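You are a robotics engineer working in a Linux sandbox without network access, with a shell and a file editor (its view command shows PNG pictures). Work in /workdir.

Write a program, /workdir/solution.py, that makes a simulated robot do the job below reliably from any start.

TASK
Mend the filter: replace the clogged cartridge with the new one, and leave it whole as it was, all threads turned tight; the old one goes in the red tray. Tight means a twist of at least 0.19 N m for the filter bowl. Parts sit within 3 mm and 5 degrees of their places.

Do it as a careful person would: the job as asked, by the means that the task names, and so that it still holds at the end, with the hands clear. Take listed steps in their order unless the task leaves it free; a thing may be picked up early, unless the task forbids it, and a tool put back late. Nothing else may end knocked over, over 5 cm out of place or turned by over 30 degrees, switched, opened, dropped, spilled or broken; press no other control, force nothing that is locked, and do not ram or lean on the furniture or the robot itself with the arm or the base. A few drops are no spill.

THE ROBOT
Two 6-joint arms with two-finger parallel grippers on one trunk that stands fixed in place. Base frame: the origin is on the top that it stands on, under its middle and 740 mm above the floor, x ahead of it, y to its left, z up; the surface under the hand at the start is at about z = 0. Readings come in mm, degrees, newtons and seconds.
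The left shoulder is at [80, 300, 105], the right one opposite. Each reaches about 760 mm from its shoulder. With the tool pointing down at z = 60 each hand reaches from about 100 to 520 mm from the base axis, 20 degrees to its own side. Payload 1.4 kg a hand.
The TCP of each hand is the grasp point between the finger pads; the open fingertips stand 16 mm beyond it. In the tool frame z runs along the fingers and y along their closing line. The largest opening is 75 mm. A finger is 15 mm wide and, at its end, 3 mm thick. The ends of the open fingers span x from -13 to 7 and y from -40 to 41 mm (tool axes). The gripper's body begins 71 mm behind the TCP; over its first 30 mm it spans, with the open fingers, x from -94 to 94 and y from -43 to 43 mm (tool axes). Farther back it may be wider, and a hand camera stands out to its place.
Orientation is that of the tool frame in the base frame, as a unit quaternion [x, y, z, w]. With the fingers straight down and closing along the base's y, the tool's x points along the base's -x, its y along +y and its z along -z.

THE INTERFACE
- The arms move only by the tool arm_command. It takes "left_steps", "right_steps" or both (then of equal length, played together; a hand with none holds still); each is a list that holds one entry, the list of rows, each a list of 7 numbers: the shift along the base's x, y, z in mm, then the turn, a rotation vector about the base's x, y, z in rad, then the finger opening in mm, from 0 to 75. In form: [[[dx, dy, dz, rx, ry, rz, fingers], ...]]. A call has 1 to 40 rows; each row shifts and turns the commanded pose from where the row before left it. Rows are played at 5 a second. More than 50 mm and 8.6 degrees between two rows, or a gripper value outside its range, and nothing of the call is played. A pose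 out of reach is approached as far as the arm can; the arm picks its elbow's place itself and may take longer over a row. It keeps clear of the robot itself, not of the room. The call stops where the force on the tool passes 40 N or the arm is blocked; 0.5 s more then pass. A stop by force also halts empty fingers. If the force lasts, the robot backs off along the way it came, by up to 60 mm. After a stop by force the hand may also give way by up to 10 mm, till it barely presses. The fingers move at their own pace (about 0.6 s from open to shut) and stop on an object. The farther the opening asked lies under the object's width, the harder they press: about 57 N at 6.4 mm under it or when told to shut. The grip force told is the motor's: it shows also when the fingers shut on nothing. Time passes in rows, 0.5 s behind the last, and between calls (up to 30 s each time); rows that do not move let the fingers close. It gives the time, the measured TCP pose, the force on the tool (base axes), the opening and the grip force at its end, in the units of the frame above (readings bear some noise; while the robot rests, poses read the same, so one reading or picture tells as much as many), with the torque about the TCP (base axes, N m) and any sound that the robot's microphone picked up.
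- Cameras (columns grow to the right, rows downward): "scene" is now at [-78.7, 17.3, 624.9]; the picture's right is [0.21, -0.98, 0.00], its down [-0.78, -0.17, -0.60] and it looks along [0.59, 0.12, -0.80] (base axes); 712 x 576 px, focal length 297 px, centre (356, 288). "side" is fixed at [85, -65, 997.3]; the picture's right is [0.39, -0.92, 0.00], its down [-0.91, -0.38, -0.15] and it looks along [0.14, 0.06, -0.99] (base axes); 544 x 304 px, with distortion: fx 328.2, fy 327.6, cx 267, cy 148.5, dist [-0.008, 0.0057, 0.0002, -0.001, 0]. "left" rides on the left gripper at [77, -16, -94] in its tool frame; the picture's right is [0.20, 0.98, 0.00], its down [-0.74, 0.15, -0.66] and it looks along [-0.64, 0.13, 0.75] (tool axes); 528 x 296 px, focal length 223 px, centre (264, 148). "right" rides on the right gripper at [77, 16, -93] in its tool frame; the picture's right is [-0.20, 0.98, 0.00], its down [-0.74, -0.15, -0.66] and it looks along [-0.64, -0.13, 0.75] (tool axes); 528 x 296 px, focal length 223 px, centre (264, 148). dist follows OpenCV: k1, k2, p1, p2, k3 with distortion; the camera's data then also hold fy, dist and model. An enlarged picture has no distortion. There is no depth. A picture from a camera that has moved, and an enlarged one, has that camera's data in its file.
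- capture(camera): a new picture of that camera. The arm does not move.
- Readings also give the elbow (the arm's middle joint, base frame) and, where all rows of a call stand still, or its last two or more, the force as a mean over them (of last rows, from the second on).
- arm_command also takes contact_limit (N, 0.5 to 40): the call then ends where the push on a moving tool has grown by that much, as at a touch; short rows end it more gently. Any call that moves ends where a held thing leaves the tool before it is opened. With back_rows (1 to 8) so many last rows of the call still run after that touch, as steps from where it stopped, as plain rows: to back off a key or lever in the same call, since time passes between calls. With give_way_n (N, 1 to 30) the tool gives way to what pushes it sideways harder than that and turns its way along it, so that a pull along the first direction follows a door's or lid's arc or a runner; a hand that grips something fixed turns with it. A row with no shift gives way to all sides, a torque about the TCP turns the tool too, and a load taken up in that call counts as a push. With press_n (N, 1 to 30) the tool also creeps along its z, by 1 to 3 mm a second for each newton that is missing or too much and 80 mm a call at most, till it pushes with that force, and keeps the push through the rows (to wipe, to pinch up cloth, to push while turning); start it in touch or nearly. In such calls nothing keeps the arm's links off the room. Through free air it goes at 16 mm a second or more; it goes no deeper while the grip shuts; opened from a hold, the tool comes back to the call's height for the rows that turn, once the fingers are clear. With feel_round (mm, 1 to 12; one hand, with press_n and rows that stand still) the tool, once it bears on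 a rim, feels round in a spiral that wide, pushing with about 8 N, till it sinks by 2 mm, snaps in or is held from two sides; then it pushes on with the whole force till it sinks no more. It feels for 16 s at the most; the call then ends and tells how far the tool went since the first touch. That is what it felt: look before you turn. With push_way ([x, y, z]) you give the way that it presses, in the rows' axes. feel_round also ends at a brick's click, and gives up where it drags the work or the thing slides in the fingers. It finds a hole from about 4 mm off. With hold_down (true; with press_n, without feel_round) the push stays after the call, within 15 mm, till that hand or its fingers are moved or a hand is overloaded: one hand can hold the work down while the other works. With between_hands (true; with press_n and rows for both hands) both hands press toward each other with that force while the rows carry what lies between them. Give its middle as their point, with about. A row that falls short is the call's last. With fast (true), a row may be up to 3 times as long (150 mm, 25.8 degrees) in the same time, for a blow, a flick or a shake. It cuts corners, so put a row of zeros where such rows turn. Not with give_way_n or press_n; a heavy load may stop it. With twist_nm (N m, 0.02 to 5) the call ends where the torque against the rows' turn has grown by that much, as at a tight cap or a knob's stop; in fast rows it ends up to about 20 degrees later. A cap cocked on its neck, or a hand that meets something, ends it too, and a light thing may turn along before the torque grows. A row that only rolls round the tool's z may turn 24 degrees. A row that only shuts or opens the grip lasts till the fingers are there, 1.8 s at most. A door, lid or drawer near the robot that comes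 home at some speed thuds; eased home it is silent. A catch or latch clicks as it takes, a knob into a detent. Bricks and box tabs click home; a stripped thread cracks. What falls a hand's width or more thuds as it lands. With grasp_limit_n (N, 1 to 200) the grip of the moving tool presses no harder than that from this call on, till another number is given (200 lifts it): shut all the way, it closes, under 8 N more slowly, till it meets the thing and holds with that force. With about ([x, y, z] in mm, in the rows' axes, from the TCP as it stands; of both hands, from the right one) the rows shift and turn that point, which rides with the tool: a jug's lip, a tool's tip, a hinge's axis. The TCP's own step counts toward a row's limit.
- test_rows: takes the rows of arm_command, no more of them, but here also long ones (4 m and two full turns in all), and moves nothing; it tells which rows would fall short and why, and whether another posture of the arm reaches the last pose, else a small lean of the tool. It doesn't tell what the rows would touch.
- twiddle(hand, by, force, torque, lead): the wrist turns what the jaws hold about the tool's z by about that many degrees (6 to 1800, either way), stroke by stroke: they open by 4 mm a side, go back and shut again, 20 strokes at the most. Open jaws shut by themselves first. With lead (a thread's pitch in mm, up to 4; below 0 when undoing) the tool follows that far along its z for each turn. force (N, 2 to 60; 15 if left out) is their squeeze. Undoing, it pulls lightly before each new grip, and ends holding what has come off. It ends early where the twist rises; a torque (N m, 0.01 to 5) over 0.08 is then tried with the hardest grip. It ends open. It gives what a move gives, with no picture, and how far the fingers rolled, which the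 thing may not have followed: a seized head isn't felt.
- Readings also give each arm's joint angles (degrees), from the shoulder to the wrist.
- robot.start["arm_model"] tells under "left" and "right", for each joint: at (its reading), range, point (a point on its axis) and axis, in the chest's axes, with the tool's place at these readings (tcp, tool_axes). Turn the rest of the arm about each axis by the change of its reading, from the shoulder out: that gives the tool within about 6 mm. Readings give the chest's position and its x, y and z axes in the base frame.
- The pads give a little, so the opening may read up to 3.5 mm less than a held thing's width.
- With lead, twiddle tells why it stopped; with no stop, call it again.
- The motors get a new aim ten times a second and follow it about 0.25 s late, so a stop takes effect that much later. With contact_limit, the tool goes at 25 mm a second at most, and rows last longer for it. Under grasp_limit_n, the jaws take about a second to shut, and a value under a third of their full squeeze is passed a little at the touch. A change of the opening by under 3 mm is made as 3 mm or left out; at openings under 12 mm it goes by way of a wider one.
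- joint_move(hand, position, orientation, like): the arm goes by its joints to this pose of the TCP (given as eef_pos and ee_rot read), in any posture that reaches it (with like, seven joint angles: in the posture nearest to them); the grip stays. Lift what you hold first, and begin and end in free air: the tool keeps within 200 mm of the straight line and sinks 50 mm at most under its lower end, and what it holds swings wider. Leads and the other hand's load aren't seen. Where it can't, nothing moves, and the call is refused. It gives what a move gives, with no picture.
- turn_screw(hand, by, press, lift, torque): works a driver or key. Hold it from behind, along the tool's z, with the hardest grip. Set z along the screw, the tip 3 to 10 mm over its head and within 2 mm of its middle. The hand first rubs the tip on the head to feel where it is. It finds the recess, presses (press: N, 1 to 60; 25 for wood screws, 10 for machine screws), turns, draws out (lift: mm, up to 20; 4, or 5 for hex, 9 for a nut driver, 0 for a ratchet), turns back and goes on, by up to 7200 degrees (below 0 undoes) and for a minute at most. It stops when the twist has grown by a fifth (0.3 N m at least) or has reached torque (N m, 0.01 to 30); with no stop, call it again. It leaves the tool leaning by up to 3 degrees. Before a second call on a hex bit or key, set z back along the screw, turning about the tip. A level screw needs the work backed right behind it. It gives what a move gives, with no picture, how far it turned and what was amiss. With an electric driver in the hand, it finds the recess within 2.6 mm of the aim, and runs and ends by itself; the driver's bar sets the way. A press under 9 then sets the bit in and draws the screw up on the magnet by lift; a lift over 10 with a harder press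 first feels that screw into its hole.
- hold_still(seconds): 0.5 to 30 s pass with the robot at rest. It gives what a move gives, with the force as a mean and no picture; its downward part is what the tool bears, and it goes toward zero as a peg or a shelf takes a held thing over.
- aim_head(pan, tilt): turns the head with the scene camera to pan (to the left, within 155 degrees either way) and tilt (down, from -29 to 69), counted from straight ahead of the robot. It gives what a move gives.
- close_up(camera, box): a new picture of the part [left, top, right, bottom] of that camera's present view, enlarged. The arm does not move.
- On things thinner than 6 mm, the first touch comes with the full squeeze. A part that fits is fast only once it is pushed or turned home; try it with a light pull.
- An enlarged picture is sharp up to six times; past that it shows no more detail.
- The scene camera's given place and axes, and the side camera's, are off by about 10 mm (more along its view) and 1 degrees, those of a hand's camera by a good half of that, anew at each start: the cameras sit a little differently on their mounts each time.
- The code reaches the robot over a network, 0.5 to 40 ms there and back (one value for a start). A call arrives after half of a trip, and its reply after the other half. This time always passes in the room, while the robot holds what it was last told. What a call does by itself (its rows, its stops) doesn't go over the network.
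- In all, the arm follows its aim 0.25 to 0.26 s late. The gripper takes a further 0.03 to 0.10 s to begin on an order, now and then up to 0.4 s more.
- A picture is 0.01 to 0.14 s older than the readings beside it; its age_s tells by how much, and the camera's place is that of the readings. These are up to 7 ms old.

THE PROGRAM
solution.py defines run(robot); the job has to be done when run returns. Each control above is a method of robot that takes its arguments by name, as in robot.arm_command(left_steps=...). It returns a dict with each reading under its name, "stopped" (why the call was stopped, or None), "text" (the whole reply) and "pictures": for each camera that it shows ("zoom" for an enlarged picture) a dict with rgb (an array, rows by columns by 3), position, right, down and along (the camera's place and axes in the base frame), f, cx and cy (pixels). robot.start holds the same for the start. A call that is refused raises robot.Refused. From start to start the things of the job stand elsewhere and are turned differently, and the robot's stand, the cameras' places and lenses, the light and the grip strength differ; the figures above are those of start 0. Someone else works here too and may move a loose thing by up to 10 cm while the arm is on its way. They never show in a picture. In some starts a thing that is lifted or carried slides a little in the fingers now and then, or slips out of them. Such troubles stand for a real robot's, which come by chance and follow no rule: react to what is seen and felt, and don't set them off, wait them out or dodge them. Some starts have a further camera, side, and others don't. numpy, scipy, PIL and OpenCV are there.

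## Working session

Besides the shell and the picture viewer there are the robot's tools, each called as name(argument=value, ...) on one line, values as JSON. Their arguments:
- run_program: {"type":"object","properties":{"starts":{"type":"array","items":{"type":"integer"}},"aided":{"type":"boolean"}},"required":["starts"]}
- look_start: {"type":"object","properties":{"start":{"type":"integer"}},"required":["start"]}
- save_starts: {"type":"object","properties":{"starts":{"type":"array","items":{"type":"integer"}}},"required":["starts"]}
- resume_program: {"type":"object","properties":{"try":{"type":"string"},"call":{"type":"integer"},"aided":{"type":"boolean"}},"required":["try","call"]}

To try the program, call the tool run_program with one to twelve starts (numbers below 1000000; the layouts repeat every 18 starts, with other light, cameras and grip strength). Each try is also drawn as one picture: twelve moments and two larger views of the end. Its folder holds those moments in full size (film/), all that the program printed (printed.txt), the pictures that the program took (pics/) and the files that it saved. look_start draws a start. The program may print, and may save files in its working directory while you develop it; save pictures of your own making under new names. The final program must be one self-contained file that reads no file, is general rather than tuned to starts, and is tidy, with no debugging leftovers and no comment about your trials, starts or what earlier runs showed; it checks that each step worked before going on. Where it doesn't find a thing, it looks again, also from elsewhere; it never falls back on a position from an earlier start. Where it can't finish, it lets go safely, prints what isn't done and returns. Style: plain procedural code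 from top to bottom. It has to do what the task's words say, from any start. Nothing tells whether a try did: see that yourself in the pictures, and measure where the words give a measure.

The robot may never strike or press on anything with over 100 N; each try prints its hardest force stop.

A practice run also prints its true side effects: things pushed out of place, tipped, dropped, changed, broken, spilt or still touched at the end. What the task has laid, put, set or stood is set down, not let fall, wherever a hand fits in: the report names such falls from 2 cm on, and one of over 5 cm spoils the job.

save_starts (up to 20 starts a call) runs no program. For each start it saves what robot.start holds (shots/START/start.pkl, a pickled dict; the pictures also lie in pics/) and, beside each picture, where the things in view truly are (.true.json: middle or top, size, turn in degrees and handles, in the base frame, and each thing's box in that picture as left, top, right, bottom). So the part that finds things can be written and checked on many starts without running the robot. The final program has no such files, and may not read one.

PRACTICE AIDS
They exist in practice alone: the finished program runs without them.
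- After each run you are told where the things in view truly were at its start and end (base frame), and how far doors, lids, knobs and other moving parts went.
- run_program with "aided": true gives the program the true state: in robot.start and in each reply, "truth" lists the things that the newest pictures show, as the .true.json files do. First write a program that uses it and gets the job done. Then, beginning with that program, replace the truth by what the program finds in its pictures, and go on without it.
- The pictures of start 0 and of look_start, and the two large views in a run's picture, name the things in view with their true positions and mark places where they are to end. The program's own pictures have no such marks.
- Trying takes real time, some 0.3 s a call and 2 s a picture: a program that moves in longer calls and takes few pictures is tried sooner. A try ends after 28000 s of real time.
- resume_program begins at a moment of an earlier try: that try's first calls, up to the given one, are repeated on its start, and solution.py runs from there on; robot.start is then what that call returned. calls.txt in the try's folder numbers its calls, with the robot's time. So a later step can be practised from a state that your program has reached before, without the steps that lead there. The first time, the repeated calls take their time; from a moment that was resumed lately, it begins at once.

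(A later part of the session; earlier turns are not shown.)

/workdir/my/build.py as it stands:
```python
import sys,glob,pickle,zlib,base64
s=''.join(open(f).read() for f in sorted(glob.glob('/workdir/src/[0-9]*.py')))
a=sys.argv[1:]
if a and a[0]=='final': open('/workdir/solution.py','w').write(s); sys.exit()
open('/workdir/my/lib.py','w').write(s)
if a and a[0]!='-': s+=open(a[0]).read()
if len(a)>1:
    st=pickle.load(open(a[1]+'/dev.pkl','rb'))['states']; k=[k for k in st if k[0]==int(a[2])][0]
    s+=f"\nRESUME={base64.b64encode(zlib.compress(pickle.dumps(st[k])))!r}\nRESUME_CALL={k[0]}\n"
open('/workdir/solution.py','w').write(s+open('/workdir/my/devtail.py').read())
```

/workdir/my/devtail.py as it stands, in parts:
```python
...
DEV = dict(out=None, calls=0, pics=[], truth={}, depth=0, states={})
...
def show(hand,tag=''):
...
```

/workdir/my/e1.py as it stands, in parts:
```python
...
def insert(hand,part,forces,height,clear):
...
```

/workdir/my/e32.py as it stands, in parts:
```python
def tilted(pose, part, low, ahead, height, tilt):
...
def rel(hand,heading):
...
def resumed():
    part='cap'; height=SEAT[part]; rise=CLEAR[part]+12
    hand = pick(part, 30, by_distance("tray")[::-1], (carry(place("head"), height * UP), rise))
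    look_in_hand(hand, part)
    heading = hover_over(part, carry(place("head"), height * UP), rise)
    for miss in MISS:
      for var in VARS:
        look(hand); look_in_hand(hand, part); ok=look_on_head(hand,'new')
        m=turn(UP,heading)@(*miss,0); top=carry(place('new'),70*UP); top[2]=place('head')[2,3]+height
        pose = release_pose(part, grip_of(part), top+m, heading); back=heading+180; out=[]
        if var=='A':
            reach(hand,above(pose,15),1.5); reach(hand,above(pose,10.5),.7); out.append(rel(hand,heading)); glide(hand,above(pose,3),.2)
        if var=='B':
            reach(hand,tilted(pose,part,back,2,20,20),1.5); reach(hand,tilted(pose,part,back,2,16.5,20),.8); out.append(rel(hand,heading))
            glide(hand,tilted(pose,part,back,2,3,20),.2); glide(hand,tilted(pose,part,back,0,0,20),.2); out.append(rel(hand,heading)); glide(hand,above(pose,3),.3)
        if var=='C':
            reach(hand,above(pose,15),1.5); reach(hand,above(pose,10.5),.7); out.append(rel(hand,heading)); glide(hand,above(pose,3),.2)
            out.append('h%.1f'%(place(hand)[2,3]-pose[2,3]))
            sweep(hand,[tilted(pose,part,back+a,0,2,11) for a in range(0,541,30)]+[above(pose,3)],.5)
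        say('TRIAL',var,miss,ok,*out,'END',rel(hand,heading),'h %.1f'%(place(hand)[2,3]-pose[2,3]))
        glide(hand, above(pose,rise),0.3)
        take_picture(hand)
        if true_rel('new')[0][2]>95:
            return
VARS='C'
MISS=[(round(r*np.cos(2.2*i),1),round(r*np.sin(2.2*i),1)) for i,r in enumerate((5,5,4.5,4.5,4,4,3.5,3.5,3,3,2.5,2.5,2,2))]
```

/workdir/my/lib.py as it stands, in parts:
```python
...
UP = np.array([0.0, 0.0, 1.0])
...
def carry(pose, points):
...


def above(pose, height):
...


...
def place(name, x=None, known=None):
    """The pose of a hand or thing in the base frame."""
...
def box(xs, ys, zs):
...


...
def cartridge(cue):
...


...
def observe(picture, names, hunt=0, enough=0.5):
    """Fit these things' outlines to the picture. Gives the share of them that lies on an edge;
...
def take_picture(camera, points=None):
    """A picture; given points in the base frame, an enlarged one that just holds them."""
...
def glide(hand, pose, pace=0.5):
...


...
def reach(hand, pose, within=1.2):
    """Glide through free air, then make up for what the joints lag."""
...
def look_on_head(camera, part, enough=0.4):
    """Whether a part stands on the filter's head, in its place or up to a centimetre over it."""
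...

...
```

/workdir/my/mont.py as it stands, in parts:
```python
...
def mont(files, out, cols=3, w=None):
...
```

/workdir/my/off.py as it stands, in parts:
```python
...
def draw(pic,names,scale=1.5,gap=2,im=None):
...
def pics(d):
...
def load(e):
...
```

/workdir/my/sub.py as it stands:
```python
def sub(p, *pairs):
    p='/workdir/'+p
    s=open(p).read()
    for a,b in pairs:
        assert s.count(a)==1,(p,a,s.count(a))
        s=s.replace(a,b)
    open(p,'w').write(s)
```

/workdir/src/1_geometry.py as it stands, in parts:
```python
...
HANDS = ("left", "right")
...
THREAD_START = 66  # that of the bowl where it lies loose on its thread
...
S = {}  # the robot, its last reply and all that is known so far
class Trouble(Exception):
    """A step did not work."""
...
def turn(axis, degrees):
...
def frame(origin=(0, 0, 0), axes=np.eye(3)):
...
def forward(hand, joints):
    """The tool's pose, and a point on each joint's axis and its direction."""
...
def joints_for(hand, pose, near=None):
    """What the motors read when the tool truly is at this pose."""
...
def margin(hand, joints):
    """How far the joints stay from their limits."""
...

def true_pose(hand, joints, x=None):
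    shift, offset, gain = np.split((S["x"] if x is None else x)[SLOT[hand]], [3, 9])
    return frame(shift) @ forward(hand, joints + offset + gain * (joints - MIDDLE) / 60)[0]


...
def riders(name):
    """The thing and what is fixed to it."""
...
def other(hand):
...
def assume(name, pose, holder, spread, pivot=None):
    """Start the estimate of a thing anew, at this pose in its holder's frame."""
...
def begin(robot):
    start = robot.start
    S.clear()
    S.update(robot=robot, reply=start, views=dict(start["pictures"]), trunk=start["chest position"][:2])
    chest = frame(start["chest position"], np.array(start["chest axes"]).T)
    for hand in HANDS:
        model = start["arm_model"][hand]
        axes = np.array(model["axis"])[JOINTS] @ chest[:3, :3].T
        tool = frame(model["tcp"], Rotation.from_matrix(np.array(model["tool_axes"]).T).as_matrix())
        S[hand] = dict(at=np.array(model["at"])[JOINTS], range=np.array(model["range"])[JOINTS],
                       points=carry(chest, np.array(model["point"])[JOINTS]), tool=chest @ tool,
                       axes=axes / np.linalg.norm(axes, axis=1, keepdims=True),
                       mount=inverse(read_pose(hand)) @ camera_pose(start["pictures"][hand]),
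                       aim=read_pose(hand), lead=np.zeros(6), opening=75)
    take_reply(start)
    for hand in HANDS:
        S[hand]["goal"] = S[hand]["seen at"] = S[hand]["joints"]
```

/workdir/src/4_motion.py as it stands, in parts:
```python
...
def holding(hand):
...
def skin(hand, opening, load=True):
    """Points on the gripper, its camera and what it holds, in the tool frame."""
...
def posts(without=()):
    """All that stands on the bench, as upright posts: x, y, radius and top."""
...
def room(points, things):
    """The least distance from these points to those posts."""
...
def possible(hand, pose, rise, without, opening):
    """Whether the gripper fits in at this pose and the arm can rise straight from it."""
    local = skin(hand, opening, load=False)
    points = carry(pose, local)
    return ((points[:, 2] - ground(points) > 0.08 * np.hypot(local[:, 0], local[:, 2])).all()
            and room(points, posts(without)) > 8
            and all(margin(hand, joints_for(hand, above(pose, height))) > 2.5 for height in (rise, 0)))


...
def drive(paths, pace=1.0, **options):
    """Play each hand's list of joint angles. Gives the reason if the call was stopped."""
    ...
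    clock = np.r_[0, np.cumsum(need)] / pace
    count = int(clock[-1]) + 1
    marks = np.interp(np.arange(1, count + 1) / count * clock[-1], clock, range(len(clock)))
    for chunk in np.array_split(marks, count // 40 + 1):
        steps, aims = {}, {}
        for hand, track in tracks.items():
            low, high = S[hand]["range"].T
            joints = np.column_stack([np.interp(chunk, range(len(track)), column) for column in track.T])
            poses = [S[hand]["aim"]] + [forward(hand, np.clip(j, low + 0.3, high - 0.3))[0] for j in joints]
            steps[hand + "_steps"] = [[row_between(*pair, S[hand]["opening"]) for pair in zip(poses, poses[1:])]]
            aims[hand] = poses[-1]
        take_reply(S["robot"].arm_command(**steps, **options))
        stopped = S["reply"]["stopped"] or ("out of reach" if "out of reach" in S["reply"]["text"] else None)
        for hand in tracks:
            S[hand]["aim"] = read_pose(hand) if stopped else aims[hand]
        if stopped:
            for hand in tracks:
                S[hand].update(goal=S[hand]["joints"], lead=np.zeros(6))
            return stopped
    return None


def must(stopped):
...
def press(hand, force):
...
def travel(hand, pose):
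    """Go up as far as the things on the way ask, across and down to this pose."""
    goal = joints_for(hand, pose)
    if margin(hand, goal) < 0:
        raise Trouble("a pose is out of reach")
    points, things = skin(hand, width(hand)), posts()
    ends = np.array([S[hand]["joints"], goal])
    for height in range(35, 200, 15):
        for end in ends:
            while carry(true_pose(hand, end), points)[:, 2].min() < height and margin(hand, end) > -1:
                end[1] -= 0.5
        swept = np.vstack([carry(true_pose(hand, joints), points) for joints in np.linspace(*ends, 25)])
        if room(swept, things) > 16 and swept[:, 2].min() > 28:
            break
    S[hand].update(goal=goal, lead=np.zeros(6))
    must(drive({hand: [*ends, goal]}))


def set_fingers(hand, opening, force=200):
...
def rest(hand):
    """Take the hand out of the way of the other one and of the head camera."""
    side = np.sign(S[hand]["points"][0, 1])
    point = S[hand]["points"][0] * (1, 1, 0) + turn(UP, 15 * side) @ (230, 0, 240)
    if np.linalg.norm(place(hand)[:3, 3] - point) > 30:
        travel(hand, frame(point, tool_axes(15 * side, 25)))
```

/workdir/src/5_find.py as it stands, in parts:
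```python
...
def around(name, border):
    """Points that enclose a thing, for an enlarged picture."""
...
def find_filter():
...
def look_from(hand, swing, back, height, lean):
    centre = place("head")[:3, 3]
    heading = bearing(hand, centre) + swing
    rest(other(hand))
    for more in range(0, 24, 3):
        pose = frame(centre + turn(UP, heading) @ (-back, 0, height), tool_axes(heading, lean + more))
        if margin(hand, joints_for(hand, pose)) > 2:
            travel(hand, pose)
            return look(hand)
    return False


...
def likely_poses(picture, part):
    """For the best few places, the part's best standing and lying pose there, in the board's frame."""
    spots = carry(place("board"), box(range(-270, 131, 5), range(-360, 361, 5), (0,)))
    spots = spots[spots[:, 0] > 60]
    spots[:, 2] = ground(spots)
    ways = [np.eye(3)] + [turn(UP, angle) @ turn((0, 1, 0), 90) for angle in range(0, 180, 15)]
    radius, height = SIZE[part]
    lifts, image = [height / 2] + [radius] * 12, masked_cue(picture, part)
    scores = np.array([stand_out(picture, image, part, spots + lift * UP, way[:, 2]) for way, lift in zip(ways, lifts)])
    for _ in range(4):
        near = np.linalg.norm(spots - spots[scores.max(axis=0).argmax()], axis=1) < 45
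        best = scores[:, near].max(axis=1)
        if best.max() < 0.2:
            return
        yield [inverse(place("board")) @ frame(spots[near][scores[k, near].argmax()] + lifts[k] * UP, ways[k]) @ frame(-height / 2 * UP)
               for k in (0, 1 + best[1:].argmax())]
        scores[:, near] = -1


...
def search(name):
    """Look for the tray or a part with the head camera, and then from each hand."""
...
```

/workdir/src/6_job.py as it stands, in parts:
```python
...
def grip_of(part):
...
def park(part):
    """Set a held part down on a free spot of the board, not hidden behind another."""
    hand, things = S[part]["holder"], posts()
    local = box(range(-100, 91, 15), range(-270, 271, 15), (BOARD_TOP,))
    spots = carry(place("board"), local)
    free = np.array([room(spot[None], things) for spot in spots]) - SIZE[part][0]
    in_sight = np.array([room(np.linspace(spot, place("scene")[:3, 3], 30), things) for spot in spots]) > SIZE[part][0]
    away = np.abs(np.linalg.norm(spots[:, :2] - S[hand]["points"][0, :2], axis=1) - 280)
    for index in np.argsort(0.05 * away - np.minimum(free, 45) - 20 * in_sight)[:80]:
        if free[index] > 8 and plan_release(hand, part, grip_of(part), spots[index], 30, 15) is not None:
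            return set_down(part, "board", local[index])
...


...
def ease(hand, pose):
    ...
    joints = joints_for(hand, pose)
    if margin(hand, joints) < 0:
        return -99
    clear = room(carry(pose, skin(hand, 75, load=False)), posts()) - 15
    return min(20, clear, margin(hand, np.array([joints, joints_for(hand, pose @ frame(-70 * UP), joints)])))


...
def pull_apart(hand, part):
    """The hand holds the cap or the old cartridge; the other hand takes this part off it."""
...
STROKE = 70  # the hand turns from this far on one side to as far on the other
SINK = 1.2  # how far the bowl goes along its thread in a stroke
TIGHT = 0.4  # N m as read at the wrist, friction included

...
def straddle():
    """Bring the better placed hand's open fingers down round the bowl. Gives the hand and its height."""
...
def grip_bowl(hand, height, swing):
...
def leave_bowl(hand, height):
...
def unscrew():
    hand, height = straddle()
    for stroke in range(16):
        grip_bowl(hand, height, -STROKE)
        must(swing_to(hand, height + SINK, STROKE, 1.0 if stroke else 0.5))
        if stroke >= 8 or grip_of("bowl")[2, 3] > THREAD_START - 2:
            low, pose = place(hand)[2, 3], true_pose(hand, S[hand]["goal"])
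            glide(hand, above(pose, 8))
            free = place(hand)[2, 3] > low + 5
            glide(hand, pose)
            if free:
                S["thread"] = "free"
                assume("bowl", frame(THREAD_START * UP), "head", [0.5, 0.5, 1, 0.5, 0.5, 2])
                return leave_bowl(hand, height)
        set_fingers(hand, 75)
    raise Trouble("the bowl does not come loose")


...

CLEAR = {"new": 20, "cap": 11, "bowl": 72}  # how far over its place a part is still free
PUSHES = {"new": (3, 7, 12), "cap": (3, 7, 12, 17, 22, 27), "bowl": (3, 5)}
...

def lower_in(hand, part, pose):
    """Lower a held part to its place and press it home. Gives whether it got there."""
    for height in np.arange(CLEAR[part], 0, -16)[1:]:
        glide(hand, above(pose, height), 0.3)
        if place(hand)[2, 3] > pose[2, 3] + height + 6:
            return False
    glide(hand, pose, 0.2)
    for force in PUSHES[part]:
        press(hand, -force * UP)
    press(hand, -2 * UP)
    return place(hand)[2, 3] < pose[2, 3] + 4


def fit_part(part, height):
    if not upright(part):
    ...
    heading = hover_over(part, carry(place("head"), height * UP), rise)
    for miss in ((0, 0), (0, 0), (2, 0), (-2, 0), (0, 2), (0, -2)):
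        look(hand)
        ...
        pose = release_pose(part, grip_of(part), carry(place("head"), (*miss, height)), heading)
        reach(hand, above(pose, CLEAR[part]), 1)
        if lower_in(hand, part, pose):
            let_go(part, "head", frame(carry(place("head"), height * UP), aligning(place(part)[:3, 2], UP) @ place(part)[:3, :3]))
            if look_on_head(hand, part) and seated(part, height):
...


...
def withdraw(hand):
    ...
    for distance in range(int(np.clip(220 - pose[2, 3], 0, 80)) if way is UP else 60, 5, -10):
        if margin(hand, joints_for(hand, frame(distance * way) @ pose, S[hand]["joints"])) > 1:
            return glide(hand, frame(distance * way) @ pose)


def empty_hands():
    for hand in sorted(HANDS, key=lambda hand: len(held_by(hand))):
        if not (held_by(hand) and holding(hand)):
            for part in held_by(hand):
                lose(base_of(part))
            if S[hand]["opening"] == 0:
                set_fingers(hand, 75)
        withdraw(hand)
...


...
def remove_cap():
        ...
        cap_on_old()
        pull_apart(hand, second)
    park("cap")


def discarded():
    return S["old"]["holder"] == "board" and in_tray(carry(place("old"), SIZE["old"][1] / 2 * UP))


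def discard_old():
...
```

resume_program(try="019_start5", call=217, aided=true)

```text
start 5: the program ran to its end; ended at 484 s after 170 calls; force stops 0; side effects: centring cap is still touched; picture: runs/029_start5/film.png
truly, at the start (base frame, mm): new cartridge middle [343.0, -153.0, 47.0], turned 153.0 degrees; centring cap middle [250.0, -50.0, 126.0], turned -90.0 degrees; filter bowl middle [250.0, -50.0, 98.0], turned -90.0 degrees; clogged cartridge middle [250.0, -50.0, 91.0], turned -90.0 degrees; scrap tray top [260.0, 155.0, 16.0], turned -90.0 degrees; yellow t-shirt middle [476.0, 406.0, 35.0], its own corners (two of the hem, then the upper outer ends) [[572.0, 420.0, 2.0], [485.0, 440.0, 2.0], [400.0, 473.0, 1.0], [515.0, 319.0, 1.0]], the middle of its top edge [390.0, 356.0, 9.0], 22% lying open; teal t-shirt middle [389.0, -458.0, 29.0], its own corners (two of the hem, then the upper outer ends) [[443.0, -442.0, 1.0], [431.0, -505.0, 1.0], [397.0, -558.0, 2.0], [344.0, -442.0, 1.0]], the middle of its top edge [394.0, -512.0, 27.0], 21% lying open; red tray middle [260.0, 155.0, 27.0], turned -90.0 degrees; filter parts board middle [295.0, -50.0, 12.0], turned -90.0 degrees; filter leaflet middle [572.0, -48.0, 133.0], turned -87.0 degrees; filter head middle [250.0, -50.0, 42.0], turned -90.0 degrees
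truly, at the end (base frame, mm): new cartridge middle [249.0, -53.0, 92.0], turned -166.0 degrees; centring cap middle [255.0, -43.0, 135.0], turned -84.0 degrees; filter bowl middle [282.0, -291.0, 53.0], turned 174.0 degrees; clogged cartridge middle [261.0, 155.0, 51.0], turned 84.0 degrees; scrap tray top [260.0, 155.0, 16.0], turned -90.0 degrees; filter head middle [251.0, -50.0, 42.0], turned -90.0 degrees; filter parts board middle [295.0, -50.0, 12.0], turned -90.0 degrees; red tray middle [260.0, 155.0, 27.0], turned -90.0 degrees; yellow t-shirt middle [476.0, 406.0, 35.0], its own corners (two of the hem, then the upper outer ends) [[572.0, 420.0, 2.0], [485.0, 440.0, 2.0], [400.0, 473.0, 1.0], [515.0, 319.0, 1.0]], the middle of its top edge [390.0, 356.0, 9.0], 22% lying open; filter leaflet middle [572.0, -48.0, 133.0], turned -87.0 degrees
1468, in resumed
    glide(hand, above(pose,rise),0.3)
    ~~~~~^^^^^^^^^^^^^^^^^^^^^^^^^^^^
  File "solution.py", line 612, in glide
    path = straight(hand, pose, 4)
  File "solution.py", line 601, in straight
    raise Trouble("a pose is out of reach")
<run_path>.Trouble: a pose is out of reach
```

```bash
cd /workdir; grep "TRIAL\|Trace\|TROUB\|STOP" runs/029_start5/log.txt | sed 's/array//g; s/np.float64//g; s/\.  */ /g; s/\.\]/]/g; s/  */ /g' | cut -c1-300
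```

```text
[246 335.2] TRIAL C ((5.0), (0.0)) True [ 3.1 2.5 46 ]/3 n0 h7.3 END [ 4.4 0.9 42 ]/4 n0 h 7.1
[262 352.0] TRIAL C ((-2.9), (4.0)) True [-5.1 4.9 46 ]/2 n0 h8.1 END [-2.9 5.3 43 ]/0 n0 h 8.3
[278 368.4] TRIAL C ((-1.4), (-4.3)) True [-2.1 -5.5 45 ]/1 n0 h8.1 END [-3.3 -3.9 44 ]/8 n1 h 9.1
[294 385.6] TRIAL C ((4.3), (1.4)) True [ 3 1.1 47 ]/3 n0 h6.8 END [ 5.8 0.7 42 ]/4 n3 h 6.7
[307 400.3] TRIAL C ((-3.2), (2.3)) True [-4.5 4.1 46 ]/1 n0 h8.2 END [-5.1 4.9 43 ]/1 n1 h 7.9
[323 416.8] TRIAL C ((0.0), (-4.0)) True [-1.9 -4 46 ]/1 n0 h7.0 END [-1.3 -4.8 43 ]/0 n0 h 6.9
[340 434.4] TRIAL C ((2.8), (2.1)) True [ 0.5 4.2 48 ]/3 n0 h6.8 END [ 3 1.1 43 ]/2 n1 h 6.5
[353 449.0] TRIAL C ((-3.3), (1.1)) True [-4.7 2.7 46 ]/1 n0 h8.1 END [-6.2 1.4 43 ]/1 n0 h 8.2
[368 464.8] TRIAL C ((0.9), (-2.8)) True [-0.3 -2.8 46 ]/2 n0 h7.7 END [ 0.5 -2.2 43 ]/2 n1 h 7.9
[387 483.8] TRIAL C ((1.7), (2.4)) True [ 0.3 2.8 47 ]/6 n0 h7.3 END [11.6 1.5 43 ]/6 n6 h 6.8
[387 483.8] Traceback (most recent call last):
```

```bash
cd /workdir; grep "observe.*\['cap'\]\|observe.*\['new'\]" runs/029_start5/log.txt | sed 's/\[-\?0\.[ 0-9.-]*\] \[[ 0-9.-]*\]//' | awk '{k=$4 $6} k!=p{if(l)print l} {p=k; l=$0} END{print l}' | cut -c1-170 | sed -n 2,14p; cd my; python3 - <<'E'
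from off import *
E=pics('/workdir/runs/029_start5'); print([(e['n'],e['stack'][-1]) for e in E][3:16])
E
```

```text
[230 315.2]  observe 230 right ['cap'] share 1.00  cap: est [ 121.8 -181.7   46.3] tilt 2.4 ERR [0.8 1.3 0.3] true tilt 1
[233 319.0]  observe 233 right ['cap'] share 0.91 [ 0.   0.  -0.1] [-0.  0.  0.] cap: est [  2.3  -1.  149.9] tilt 1.2 ERR [ 1.3 -0.  -1.1] true tilt 3
[234 319.0]  observe 234 right ['new'] share 0.79  new: est [ 0.2 -1.  98.1] tilt 0.4 ERR [-0.8  0.   7.1] true tilt 0
[250 336.3]  observe 250 right ['cap'] share 0.89  cap: est [  2.    3.3 151.6] tilt 2.6 ERR [ 1.   0.3 -0.4] true tilt 4
[251 336.3]  observe 251 right ['new'] share 0.39  new: est [  0.1  -0.  100. ] tilt 0.1 ERR [ 0.1 -0.   9. ] true tilt 0
[266 353.2]  observe 266 right ['cap'] share 0.95  cap: est [ -7.4  -1.8 149.4] tilt 0.8 ERR [ 0.6 -0.8  0.4] true tilt 0
[267 353.2]  observe 267 right ['new'] share 1.00 [ 0.1  0.2 -0. ] [ 0. -0.  0.] new: est [-0.3 -0.4 97.7] tilt 0.1 ERR [-0.3 -0.4  6.7] true tilt 0
[282 369.6]  observe 282 right ['cap'] share 0.99 [ 0.   0.  -0.1] [-0.  0. -0.] cap: est [  3.4  -3.  144.4] tilt 10.2 ERR [ 0.4  0.  -0.6] true tilt 8
[283 369.6]  observe 283 right ['new'] share 0.77 [ 0.1  0.2 -0. ] [ 0. -0.  0.] new: est [-0.  -0.5 96.8] tilt 0.1 ERR [-0.  -0.5  5.8] true tilt 0
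[298 386.8]  observe 298 right ['cap'] share 0.90 [ 0. -0.  0.] [-0.  0.  0.] cap: est [  2.1   2.6 150.7] tilt 3.0 ERR [ 1.1 -0.4 -0.3] true tilt 4
[299 386.8]  observe 299 right ['new'] share 0.65  new: est [-0.8 -0.6 97. ] tilt 0.7 ERR [ 0.2 -0.6  6. ] true tilt 0
[311 401.5]  observe 311 right ['cap'] share 0.91  cap: est [ -5.2  -1.6 148.6] tilt 1.1 ERR [ 0.8  0.4 -0.4] true tilt 1
[312 401.5]  observe 312 right ['new'] share 0.98 [ 0.1  0.2 -0. ] [ 0. -0.  0.] new: est [-0.4 -0.7 97.9] tilt 0.1 ERR [-0.4 -0.7  6.9] true tilt 0
[(232, 'look'), (233, 'look_in_hand'), (234, 'look_on_head'), (242, 'rel'), (246, 'rel'), (248, 'resumed'), (249, 'look'), (250, 'look_in_hand'), (251, 'look_on_head'), (258, 'rel'), (262, 'rel'), (264, 'resumed'), (265, 'look')]
```

```bash
cd /workdir/my; cat > t44.py <<'E'
from off import *
E={e['n']:e for e in pics('/workdir/runs/029_start5')}; ims=[]
for n in (233,234,267):
    p=load(E[n]); ims.append(draw(p,['cap','new'],640/p['rgb'].shape[1]))
p=load(E[242]); ims.append(draw(p,['cap','new'],640/p['rgb'].shape[1]))
mont(ims,'/workdir/my/m.png',2)
E
python3 t44.py
```

```text
(no output)
```

View /workdir/my/m.png

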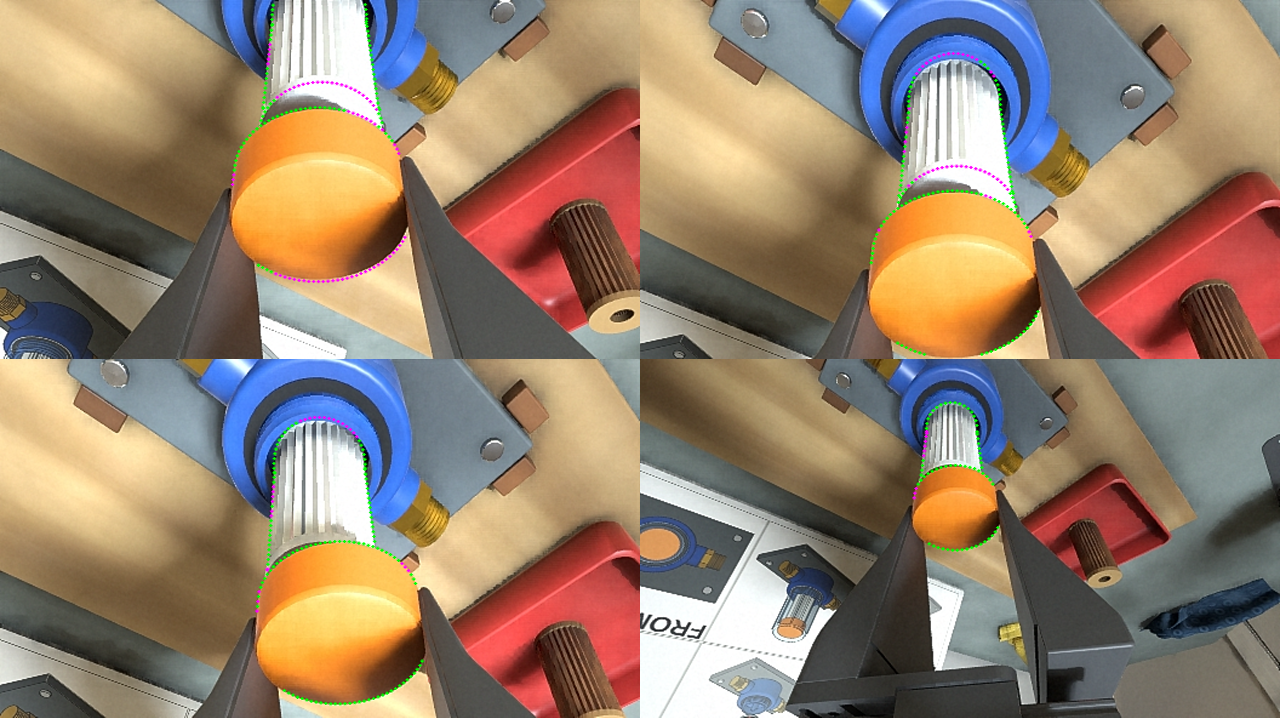

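```bash
cd /workdir; python3 - <<'E'
s=open('my/e32.py').read()
s=s[:s.index("VARS='C'")]+"VARS='B'\nMISS=[(0,0)]+[(round(r*np.cos(2.356*i),1),round(r*np.sin(2.356*i),1)) for i,r in enumerate((2,)*8+(3.2,)*8)]\n"
a=s.index("        if var=='B':"); b=s.index("        if var=='C':")
s=s[:a]+"""        if var=='B':
            reach(hand,tilted(pose,part,back,1,20,22),1.5); reach(hand,tilted(pose,part,back,1,17,22),.8); out.append(rel(hand,heading))
            glide(hand,tilted(pose,part,back,1,-1,22),.2); out.append(rel(hand,heading)); out.append('h%.1f'%(place('cap')[2,3]-118))
            glide(hand,tilted(pose,part,back,-6,1,22),.2); out.append(rel(hand,heading)); glide(hand,tilted(pose,part,back,-6,3.5,0),.3); glide(hand,above(pose,3.5),.2)
"""+s[b:]
s=s.replace("ok=look_on_head(hand,'new')","ok=''").replace("top=carry(place('new'),70*UP); top[2]=place('head')[2,3]+height","top=carry(place('head'),height*UP)")
open('my/e32.py','w').write(s)
E
python3 my/build.py my/e32.py runs/019_start5 217
```

```text
(no output)
```

resume_program(try="019_start5", call=217, aided=true)

```text
start 5: the program ran to its end; ended at 331 s after 30 calls; force stops 0; side effects: centring cap is still touched; picture: runs/030_start5/film.png
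truly, at the start (base frame, mm): new cartridge middle [343.0, -153.0, 47.0], turned 153.0 degrees; centring cap middle [250.0, -50.0, 126.0], turned -90.0 degrees; filter bowl middle [250.0, -50.0, 98.0], turned -90.0 degrees; clogged cartridge middle [250.0, -50.0, 91.0], turned -90.0 degrees; scrap tray top [260.0, 155.0, 16.0], turned -90.0 degrees; yellow t-shirt middle [476.0, 406.0, 35.0], its own corners (two of the hem, then the upper outer ends) [[572.0, 420.0, 2.0], [485.0, 440.0, 2.0], [400.0, 473.0, 1.0], [515.0, 319.0, 1.0]], the middle of its top edge [390.0, 356.0, 9.0], 22% lying open; teal t-shirt middle [389.0, -458.0, 29.0], its own corners (two of the hem, then the upper outer ends) [[443.0, -442.0, 1.0], [431.0, -505.0, 1.0], [397.0, -558.0, 2.0], [344.0, -442.0, 1.0]], the middle of its top edge [394.0, -512.0, 27.0], 21% lying open; red tray middle [260.0, 155.0, 27.0], turned -90.0 degrees; filter parts board middle [295.0, -50.0, 12.0], turned -90.0 degrees; filter leaflet middle [572.0, -48.0, 133.0], turned -87.0 degrees; filter head middle [250.0, -50.0, 42.0], turned -90.0 degrees
truly, at the end (base frame, mm): new cartridge middle [249.0, -53.0, 111.0], turned 178.0 degrees; centring cap middle [252.0, -48.0, 148.0], turned -88.0 degrees; filter bowl middle [282.0, -291.0, 53.0], turned 174.0 degrees; clogged cartridge middle [261.0, 155.0, 51.0], turned 84.0 degrees; scrap tray top [260.0, 155.0, 16.0], turned -90.0 degrees; filter head middle [251.0, -50.0, 42.0], turned -90.0 degrees; filter parts board middle [295.0, -50.0, 12.0], turned -90.0 degrees; red tray middle [260.0, 155.0, 27.0], turned -90.0 degrees; yellow t-shirt middle [476.0, 406.0, 35.0], its own corners (two of the hem, then the upper outer ends) [[572.0, 420.0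, 2.0], [485.0, 440.0, 2.0], [400.0, 473.0, 1.0], [515.0, 319.0, 1.0]], the middle of its top edge [390.0, 356.0, 9.0], 22% lying open; filter leaflet middle [572.0, -48.0, 133.0], turned -87.0 degrees
```

```bash
cd /workdir; grep "TRIAL\|Trace\|TROUB\|STOP" runs/030_start5/log.txt | sed 's/array//g; s/np.float64//g; s/\.  */ /g; s/\.\]/]/g; s/  */ /g' | cut -c1-300
```

```text
[245 330.2] TRIAL B (0, 0) [-5.5 2.1 50 ]/20 n0 [-3.4 1.1 40 ]/21 n0 h6.8 [-2 0.9 40 ]/20 n1 END [ 5 0.1 38 ]/0 n10 h 5.0
```

```bash
cd /workdir; cat my/e20.py; cut -c1-230 runs/020_start2/log.txt | grep -v observe | tail -22; echo; cut -c1-230 runs/021_start2/log.txt | grep -v observe | tail -32
```

```text
def tell(hand,tag):
    take_picture(hand); t=DEV['truth'].get('filter bowl',{}); h=DEV['truth'].get('filter head',{}); show(hand,f"{tag} {t.get('centre')} {t.get('yaw')} {t.get('tilt')} head {h.get('centre')}")
def resumed():
    hand,height=straddle()
    grip_bowl(hand,height,0); tell(hand,'gripped')
    pose=true_pose(hand,S[hand]['goal'])
    for h in (3,6,9,12,0):
        glide(hand,above(pose,h)); tell(hand,f'lift {h}')
    for a in (-10,-20,-30,-20,-10,0,5,10):
        swing_to(hand,height+2,a,0.5); tell(hand,f'swing {a}')
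    for h in (5,8,12):
        swing_to(hand,height+h,10,0.5); tell(hand,f'lift {h}')
[166 269.1]  still right at [331.1 -27.7  95. ] off [ 2.4 -0.3  0.2] [ 0.1 -0.5 -0. ] F [0.3, 1.0, 0.2] T [-0.05, 0.01, -0.01] w 0.0 45.3 q [45. 30. 74. 71. 89. -6.]
[166 269.1]     truth [298.0, -52.0, 107.0] 136.0 0
[167 269.1]  TEXT ["right joints allow a turn about the tool's z of: [130.0, -110.0]"]
[167 270.4]  set_fingers(1) right at [326.  -32.   95.1] off [-2.7 -4.6  0.3] [-0.9  0.8 -0. ] F [-0.4, -0.1, 0.0] T [-0.03, -0.03, -0.03] w 74.8 0.0 q [45. 30. 74. 73. 89. -6.]
[168 270.4]  TEXT ["right joints allow a turn about the tool's z of: [50.0, -190.0]"]
[169 272.9]  TEXT ["right joints allow a turn about the tool's z of: [50.0, -190.0]"]
[170 273.6]  TEXT ["right joints allow a turn about the tool's z of: [50.0, -190.0]"]
[171 274.3]  TEXT ["right joints allow a turn about the tool's z of: [50.0, -190.0]"]
[171 275.0]  reach(3) right at [303.5 -54.   97.5] off [-0.5 -0.3  1.5] [ 0.4  0.1 -0.3] F [0.6, -0.3, 1.5] T [0.02, -0.02, -0.02] w 74.8 0.1 q [37. 22. 85. 75. 85. 61.]
[172 275.0]  TEXT ["right joints allow a turn about the tool's z of: [50.0, -190.0]"]
[172 276.7]  set_fingers(1) right at [302.5 -55.4  94.7] off [-1.4 -1.7 -1.3] [-0.4  0.5 -0.1] F [0.2, 0.3, 1.7] T [-0.07, 0.1, 0.02] w 55.2 33.8 q [37. 22. 85. 75. 86. 60.]
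[173 276.7]  gripped right at [302.5 -55.4  94.7] off [-1.4 -1.7 -1.3] [-0.4  0.5 -0.1] F [0.2, 0.3, 1.7] T [-0.07, 0.1, 0.02] w 55.2 33.8 q [37. 22. 85. 75. 86. 60.]
[173 276.7]     truth [298.0, -52.0, 107.0] 136.0 0
[174 276.7]  STOPPED stopped in row 19 (right hand): the held thing left the tool; the commanded pose is now the measured one
[174 276.7]  TEXT ["right joints allow a turn about the tool's z of: [160.0, -80.0]", 'stopped in row 19 (right hand): the held thing left the tool; the commanded pose is now the measured one']
[175 282.2]  stroke right at [306.7 -16.4  93.8] off [0. 0. 0.] [0. 0. 0.] F [-0.3, -0.4, -0.3] T [0.07, 0.03, -0.03] w 0.0 0.0 q [ 50.  27.  78.  71.  84. -39.]
[175 282.2]     truth [297.0, -55.0, 107.0] 130.0 0
[177 283.7]  still right at [306.  -18.4  94. ] off [-0.7 -1.9  0.1] [-0.4  0.2  0. ] F [0.0, -0.1, -0.4] T [0.06, 0.01, 0.02] w 0.0 0.1 q [ 50.  27.  78.  71.  84. -39.]
[177 283.7]     truth [297.0, -55.0, 107.0] 130.0 0
[178 283.7]  TEXT ["right joints allow a turn about the tool's z of: [160.0, -80.0]"]
[178 285.0]  set_fingers(1) right at [305.1 -22.2  94.1] off [-1.6 -5.7  0.2] [-1.5  0.3  0.1] F [-0.3, -0.5, 0.3] T [0.03, 0.02, -0.03] w 75.0 0.0 q [ 50.  27.  78.  72.  85. -39.]
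[178 285.0]  real 116.26747751235962 cpu 1.721066331

[117 221.4]  > rest left
[118 222.4]  set_fingers(1) right at [ 278.6 -364.9  241.6] off [-3.5 -5.2  1.6] [-0.2  1.6  0.1] F [0.4, 0.6, 0.6] T [0.0, -0.03, 0.0] w 75.0 0.1 q [-15. -13.  90.  83.  86.  -3.]
[124 228.2]  reach(3) right at [304.6 -54.3 165.2] off [ 0.9  0.3 -1.7] [ 0.1  0.  -0.3] F [2.6, 2.6, 2.2] T [-0.07, 0.01, -0.01] w 75.0 0.1 q [43. 23. 67. 85. 86. -3.]
[125 229.3]  reach(1) right at [304.6 -53.3 135. ] off [0.3 0.6 1. ] [ 0.5 -0.4 -0.1] F [0.5, 0.5, 0.2] T [0.0, 0.01, -0.01] w 75.0 0.0 q [44. 27. 68. 85. 86. -3.]
[126 230.4]  reach(1) right at [304.8 -53.  101.4] off [0.4 0.8 0.4] [ 0.3 -0.4 -0.1] F [1.3, 2.0, 1.0] T [-0.02, 0.05, 0.0] w 75.0 0.2 q [44. 28. 75. 79. 86. -3.]
[129 231.9]  reach(1) right at [304.4 -52.7  97.2] off [0.1 1.2 1.2] [ 0.4 -0.4 -0.1] F [-0.5, 0.4, 0.6] T [0.01, 0.01, -0.02] w 75.0 0.0 q [44. 28. 76. 78. 86. -3.]
[130 233.6]  set_fingers(1) right at [304.2 -52.8  95.5] off [-0.1  1.  -0.5] [ 0.1 -0.4 -0.1] F [-0.5, -1.0, 0.4] T [0.0, -0.03, -0.02] w 55.2 34.5 q [44. 28. 77. 77. 86. -3.]
[131 233.6]  gripped [300.0, -51.0, 107.0] 135.0 0 head [300.0, -51.0, 42.0] right at [304.2 -52.8  95.5] off [-0.1  1.  -0.5] [ 0.1 -0.4 -0.1] F [-0.5, -1.0, 0.4] T [0.0, -0.03, -0.02] w 55.2 34.5 q [44. 28. 77. 77. 86. -3.]
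[133 234.3]  lift 3 [300.0, -51.0, 107.0] 135.0 0 head [300.0, -51.0, 42.0] right at [303.9 -53.6  95.7] off [-0.4  0.3 -3.3] [ 0.  -0.2 -0.1] F [-3.5, -2.0, -3.6] T [0.05, -0.14, -0.01] w 55.2 34.2 q [44. 28. 76. 78. 86. -3.]
[135 235.1]  lift 6 [300.0, -51.0, 107.0] 135.0 0 head [300.0, -51.0, 42.0] right at [303.9 -53.6  95.8] off [-0.4  0.3 -6.2] [-0.1  0.1 -0.1] F [-1.8, -1.0, -2.0] T [0.02, -0.03, 0.0] w 55.2 34.6 q [44. 29. 76. 78. 86. -3.]
[137 235.8]  lift 9 [301.0, -50.0, 113.0] 135.0 0 head [300.0, -51.0, 42.0] right at [304.8 -52.7 101.5] off [ 0.5  1.1 -3.5] [ 0.  -0.2 -0.1] F [-3.8, -3.0, -1.8] T [0.05, -0.05, -0.01] w 55.2 34.2 q [44. 28. 75. 79. 86. -3.]
[139 236.5]  lift 12 [301.0, -50.0, 116.0] 135.0 0 head [300.0, -51.0, 42.0] right at [305.4 -52.9 104.8] off [ 1.1  0.9 -3.2] [ 0.  -0.2 -0.2] F [-1.2, -1.8, -1.7] T [0.02, 0.01, 0.0] w 55.2 35.0 q [44. 29. 74. 80. 86. -3.]
[141 237.2]  lift 0 [300.0, -50.0, 107.0] 137.0 0 head [300.0, -50.0, 42.0] right at [304.9 -53.4  95.6] off [ 0.6  0.5 -0.4] [ 0.1 -0.1 -0.1] F [2.6, 1.5, 2.1] T [0.06, -0.02, 0.01] w 55.2 34.3 q [43. 28. 76. 78. 86. -3.]
[143 238.5]  swing -10 [300.0, -50.0, 107.0] 128.0 0 head [300.0, -50.0, 42.0] right at [304.8 -53.7  95.4] off [ 0.4  0.1 -2.6] [-0.   0.2  0.6] F [0.0, 0.6, -2.1] T [0.11, -0.01, 0.02] w 55.0 33.7 q [42. 29. 76. 78. 86.  5.]
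[145 239.8]  swing -20 [300.0, -50.0, 106.0] 118.0 0 head [300.0, -50.0, 42.0] right at [305.  -53.6  95.3] off [ 0.7  0.2 -2.8] [0.1 0.3 0.5] F [0.6, 0.9, -0.1] T [-0.26, -0.01, 0.08] w 55.0 34.4 q [41. 28. 77. 78. 86. 14.]
[147 241.1]  swing -30 [300.0, -50.0, 106.0] 108.0 0 head [300.0, -50.0, 42.0] right at [305.  -53.9  95.1] off [ 0.7 -0.1 -2.9] [0.1 0.4 0.6] F [-0.3, 1.3, -2.2] T [0.09, -0.11, 0.06] w 55.0 33.9 q [40. 27. 78. 77. 86. 23.]
[149 242.4]  swing -20 [300.0, -50.0, 106.0] 116.0 0 head [300.0, -50.0, 42.0] right at [304.6 -53.4  95.2] off [ 0.3  0.4 -2.8] [ 0.2  0.1 -0.9] F [-0.1, 1.6, 1.1] T [-0.33, -0.03, -0.05] w 55.0 34.4 q [41. 28. 77. 77. 86. 16.]
[151 243.8]  swing -10 [300.0, -50.0, 107.0] 126.0 0 head [300.0, -50.0, 42.0] right at [304.1 -53.1  95.3] off [-0.2  0.7 -2.7] [ 0.2  0.2 -1. ] F [-1.3, -1.5, -1.5] T [-0.01, -0.11, -0.06] w 55.0 34.2 q [42. 28. 77. 78. 86.  7.]
[153 245.1]  swing 0 [300.0, -51.0, 107.0] 136.0 0 head [300.0, -50.0, 42.0] right at [304.  -52.8  95.5] off [-0.3  1.1 -2.5] [ 0.1  0.1 -0.8] F [0.8, 0.4, 0.5] T [0.0, 0.01, 0.01] w 55.0 34.3 q [43. 28. 76. 78. 86. -2.]
[155 246.0]  swing 5 [300.0, -51.0, 107.0] 141.0 0 head [300.0, -50.0, 42.0] right at [304.4 -54.   95.8] off [ 0.1 -0.2 -2.2] [ 0.1  0.3 -0.5] F [-3.1, -3.2, -2.9] T [-0.02, -0.01, -0.01] w 55.0 34.3 q [44. 28. 76. 78. 86. -7.]
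[157 246.9]  swing 10 [300.0, -50.0, 107.0] 146.0 0 head [300.0, -50.0, 42.0] right at [304.3 -52.9  95.9] off [-0.   1.  -2.1] [-0.1  0.  -0.4] F [-0.7, -0.9, -0.3] T [0.04, 0.0, -0.05] w 55.0 34.4 q [ 45.  28.  76.  78.  86. -11
[159 247.6]  lift 5 [300.0, -50.0, 109.0] 146.0 0 head [300.0, -50.0, 42.0] right at [303.8 -52.7  98. ] off [-0.5  1.2 -3. ] [-0.1  0.1 -0.4] F [-1.2, -0.8, -0.9] T [0.05, -0.01, -0.02] w 55.0 34.1 q [ 45.  28.  76.  79.  86. -11
[161 248.3]  lift 8 [301.0, -50.0, 112.0] 146.0 0 head [300.0, -50.0, 42.0] right at [304.2 -52.5 100.9] off [-0.1  1.4 -3.1] [-0.1 -0.  -0.4] F [-0.1, -1.0, -1.4] T [0.01, -0.01, -0.02] w 55.0 34.1 q [ 45.  28.  75.  79.  86. -11
[163 249.1]  lift 12 [300.0, -50.0, 116.0] 146.0 0 head [300.0, -50.0, 42.0] right at [304.2 -52.5 105.1] off [-0.1  1.3 -2.9] [-0.1 -0.  -0.4] F [-0.8, -1.1, -1.3] T [0.03, 0.01, -0.04] w 55.0 34.6 q [ 45.  28.  74.  80.  86. -11
[163 249.1]  real 54.70496368408203 cpu 1.297751225
```

```bash
cd /workdir; rm -rf src_v3; cp -r src src_v3; cat > my/p1.py <<'E'
import sys; sys.path.insert(0,'my')
from sub import sub
sub('src/1_geometry.py',
('''def true_pose(hand, joints, x=None):''','''def leeway(hand, joints):
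    """The same, but no more than a degree for each 4 mm between the gripper and the arm's own base and upper arm."""
    if margin(hand, joints) < 0:
        return margin(hand, joints)
    pose, points, _ = forward(hand, joints)
    foot = points[0] * (1, 1, 0)
    body = np.vstack([np.linspace(points[1], points[2], 25), np.linspace(foot - (0, 112, 0), foot + (0, 112, 0), 20)])
    balls = carry(pose, [(82, -18 * np.sign(foot[1]), -118), (-54, 0, -49)])
    gap = (np.linalg.norm(body[:, None] - balls, axis=2) - (63, 124)).min()
    return min(margin(hand, joints), (gap - S["caution"]) / 4)


def true_pose(hand, joints, x=None):'''),
('''trunk=start["chest position"][:2])''','''trunk=start["chest position"][:2], caution=0)'''))
sub('src/4_motion.py',
('''and all(margin(hand, joints_for(hand, above(pose, height))) > 2.5 for height in (rise, 0)))''',
 '''and all(leeway(hand, joints_for(hand, above(pose, height))) > 2.5 for height in (rise, 0, rise / 2)))'''),
('''np.clip(j, low + 0.3, high - 0.3)''','''np.clip(j, low + 1.2, high - 1.2)'''),
('''        if stopped:
            for hand in tracks:
''','''        if stopped:
            S["caution"] += 6 * ("robot's body" in S["reply"]["text"])
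            for hand in tracks:
'''),
('''    if margin(hand, goal) < 0:
        raise Trouble("a pose is out of reach")
    points''','''    if margin(hand, goal) < 0:
        raise Trouble("a pose is out of reach")
    points'''),
('''and margin(hand, end) > -1:
                end[1] -= 0.5''','''and margin(hand, end) > -2:
                end[1] -= 0.5'''),
('''    S[hand].update(goal=goal, lead=np.zeros(6))
    must(drive({hand: [*ends, goal]}))''','''    middle = ends.mean(axis=0)
    for _ in range(5):
        if min(leeway(hand, joints) for end in ends for joints in np.linspace(middle, end, 5)[:-1]) < 2:
            middle[2] -= 4
    S[hand].update(goal=goal, lead=np.zeros(6))
    must(drive({hand: [ends[0], middle, ends[1], goal]}))'''),
('''    """Take the hand out of the way of the other one and of the head camera."""''','''    """Take an empty hand out of the way of the other one and of the head camera."""'''),
('''    if np.linalg.norm(place(hand)[:3, 3] - point) > 30:''','''    if np.linalg.norm(place(hand)[:3, 3] - point) > 30 and not holding(hand):'''))
sub('src/5_find.py',
('''        if margin(hand, joints_for(hand, pose)) > 2:
            travel''','''        if leeway(hand, joints_for(hand, pose)) > 2.5:
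            travel'''),
('''box(range(-270, 131, 5), range(-360, 361, 5), (0,))''','''box(range(-270, 191, 5), range(-400, 401, 5), (0,))'''))
sub('src/6_job.py',
('''    away = np.abs(np.linalg.norm(spots[:, :2] - S[hand]["points"][0, :2], axis=1) - 280)
    for index in np.argsort(0.05 * away - np.minimum(free, 45) - 20 * in_sight)[:80]:''',
'''    out, way, apart = (np.linalg.norm((spots - point)[:, :2], axis=1)
                       for point in (S[hand]["points"][0], place(hand)[:3, 3], place(other(hand))[:3, 3]))
    free[(apart < 200) & holding(other(hand))] = 0
    for index in np.argsort(0.05 * np.abs(out - 290) + 0.03 * way - np.minimum(free, 45) - 20 * in_sight)[:80]:'''),
('''    if margin(hand, joints) < 0:
        return -99
    clear = room(carry(pose, skin(hand, 75, load=False)), posts()) - 15
    return min(20, clear, margin(hand, np.array([joints, joints_for(hand, pose @ frame(-70 * UP), joints)])))''',
'''    if margin(hand, joints) < 0:
        return -99
    clear = room(carry(pose, skin(hand, 75, load=False)), posts()) - 15
    return min(20, clear, leeway(hand, joints), leeway(hand, joints_for(hand, pose @ frame(-70 * UP), joints)))'''),
('''TIGHT = 0.4''','''PULL = 9  # how far the hand is told to rise while it unscrews; the soft arm makes a light pull of it
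TIGHT = 0.4'''),
('''    hand, height = straddle()
    for stroke in range(16):
        grip_bowl(hand, height, -STROKE)
        must(swing_to(hand, height + SINK, STROKE, 1.0 if stroke else 0.5))
        if stroke >= 8 or grip_of("bowl")[2, 3] > THREAD_START - 2:
            low, pose = place(hand)[2, 3], true_pose(hand, S[hand]["goal"])
            glide(hand, above(pose, 8))
            free = place(hand)[2, 3] > low + 5
            glide(hand, pose)
            if free:
                S["thread"] = "free"
                assume("bowl", frame(THREAD_START * UP), "head", [0.5, 0.5, 1, 0.5, 0.5, 2])
                return leave_bowl(hand, height)
        set_fingers(hand, 75)
''','''    """Turn the bowl back, pulling lightly, till it rises from its thread."""
    hand, height = straddle()
    for stroke in range(16):
        grip_bowl(hand, height, -STROKE)
        low = place(hand)[2, 3]
        must(swing_to(hand, low + PULL, -STROKE, 0.5))
        blocked = swing_to(hand, low + PULL, STROKE, 1.0 if stroke else 0.5, twist_nm=0.65)
        if blocked or place(hand)[2, 3] > low + SINK + 1.5:
            pose = true_pose(hand, S[hand]["goal"])
            glide(hand, above(pose, low + PULL + 4 - pose[2, 3]))
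            free = place(hand)[2, 3] > low + 6
            glide(hand, above(pose, low - pose[2, 3]))
            if free:
                S["thread"] = "free"
                assume("bowl", frame(THREAD_START * UP), "head", [0.5, 0.5, 1, 0.5, 0.5, 2])
                return leave_bowl(hand, height)
        set_fingers(hand, 75)
'''),
('''CLEAR = {"new": 20, "cap": 11, "bowl": 72}''','''CLEAR = {"new": 20, "cap": 17, "bowl": 72}'''),
('''def lower_in(hand, part, pose):
    """Lower a held part to its place and press it home. Gives whether it got there."""
    for height in np.arange(CLEAR[part], 0, -16)[1:]:
        glide(hand, above(pose, height), 0.3)
        if place(hand)[2, 3] > pose[2, 3] + height + 6:
            return False
    glide(hand, pose, 0.2)
    for force in PUSHES[part]:
        press(hand, -force * UP)
    press(hand, -2 * UP)
    return place(hand)[2, 3] < pose[2, 3] + 4
''','''def dipped(pose, ahead, height, tilt):
    """The hand's pose with the cap moved ahead and up from its place and its near rim dipped."""
    foot, across = (pose @ grip_of("cap"))[:3, 3], pose[:3, 1]
    return frame(foot + ahead * np.cross(across, UP) + height * UP, turn(across, -tilt)) @ frame(-foot) @ pose


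def hook_on(hand, pose):
    """The cap has hardly any play, so it is put on aslant, which centres the cartridge in it, and then
    straightened. Gives whether it went over the cartridge."""
    reach(hand, dipped(pose, -0.5, CLEAR["cap"] + 4, 21), 1.5)
    reach(hand, dipped(pose, -0.5, CLEAR["cap"], 21), 0.8)
    for ahead, tilt in ((-0.5, 21), (2.5, 21), (2.5, 0)):
        glide(hand, dipped(pose, ahead, -1, tilt), 0.25)
    left = place(hand)[2, 3] - pose[2, 3]
    if left < 6.2:
        reach(hand, above(pose, left - 0.5), 1.5)
    return left < 6.2


def lower_in(hand, part, pose):
    """Lower a held part straight toward its place. Gives whether nothing was in the way."""
    reach(hand, above(pose, CLEAR[part]), 1)
    for height in np.arange(CLEAR[part], 0, -16)[1:]:
        glide(hand, above(pose, height), 0.3)
        if place(hand)[2, 3] > pose[2, 3] + height + 6:
            return False
    return True


def press_home(hand, part, pose):
    glide(hand, pose, 0.2)
    for force in PUSHES[part]:
        press(hand, -force * UP)
    press(hand, -2 * UP)
    return place(hand)[2, 3] < pose[2, 3] + (2.8 if part == "cap" else 4)
'''),
('''    for miss in ((0, 0), (0, 0), (2, 0), (-2, 0), (0, 2), (0, -2)):''','''    for miss in ((0, 0), (0, 0), (2, 0), (-1, 2), (-1, -2), (1, 2), (1, -2), (-2, 0)):'''),
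('''        reach(hand, above(pose, CLEAR[part]), 1)
        if lower_in(hand, part, pose):
''','''        if (hook_on(hand, pose) if part == "cap" else lower_in(hand, part, pose)) and press_home(hand, part, pose):
'''),
('''        if margin(hand, joints_for(hand, frame(distance * way) @ pose, S[hand]["joints"])) > 1:''',
 '''        if leeway(hand, joints_for(hand, frame(distance * way) @ pose, S[hand]["joints"])) > 2.5:'''),
('''    empty_hands()
    search("tray")
''','''    empty_hands()
    for hand in HANDS:
        rest(hand)
    if observe(take_picture("scene", around("board", 10)), riders("board"), enough=0.4) < 0.4 and not find_filter():
        raise Trouble("the filter was not found")
    search("tray")
'''),
('''        pull_apart(hand, second)
    park("cap")
''','''        pull_apart(hand, second)
    for hand in HANDS:
        if S["old"]["holder"] == hand:
            discard_old()
        if S["cap"]["holder"] == hand:
            park("cap")
'''))
E
python3 my/p1.py; grep -n "def find_filter" -A13 src/5_find.py | head -3; cat > my/e34.py <<'E'


def tell(hand,tag):
    take_picture(hand); t=DEV['truth'].get('filter bowl',{}); h=DEV['truth'].get('filter head',{}); show(hand,f"{tag} {t.get('centre')} {t.get('yaw')} {t.get('tilt')} head {h.get('centre')} {h.get('yaw')} {h.get('tilt')}")
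_sw=swing_to
def swing_to(hand,height,swing,pace,**k):
    r=_sw(hand,height,swing,pace,**k)
    if k: tell(hand,'stroke')
    return r
def resumed():
    S['caution']=0
    hand,height=straddle()
    grip_bowl(hand,height,0); tell(hand,'gripped')
    pose=true_pose(hand,S[hand]['goal'])
    for h in (6,9,12,15,19,0):
        glide(hand,above(pose,h)); tell(hand,f'lift {h}')
    leave_bowl(hand,height)
    unscrew(); tell(hand,'end')
E
grep "> unscrew" runs/019_start2/log.txt | head -1;  python3 my/build.py my/e34.py runs/019_start2 $(grep "> unscrew" runs/019_start2/log.txt | head -1 | sed 's/\[\([0-9]*\) .*/\1/')
```

```text
35:def find_filter():
36-    picture = take_picture("scene")
37-    for pixel in blobs(picture, "blue", 0.12):
[27 32.6]   > unscrew
```

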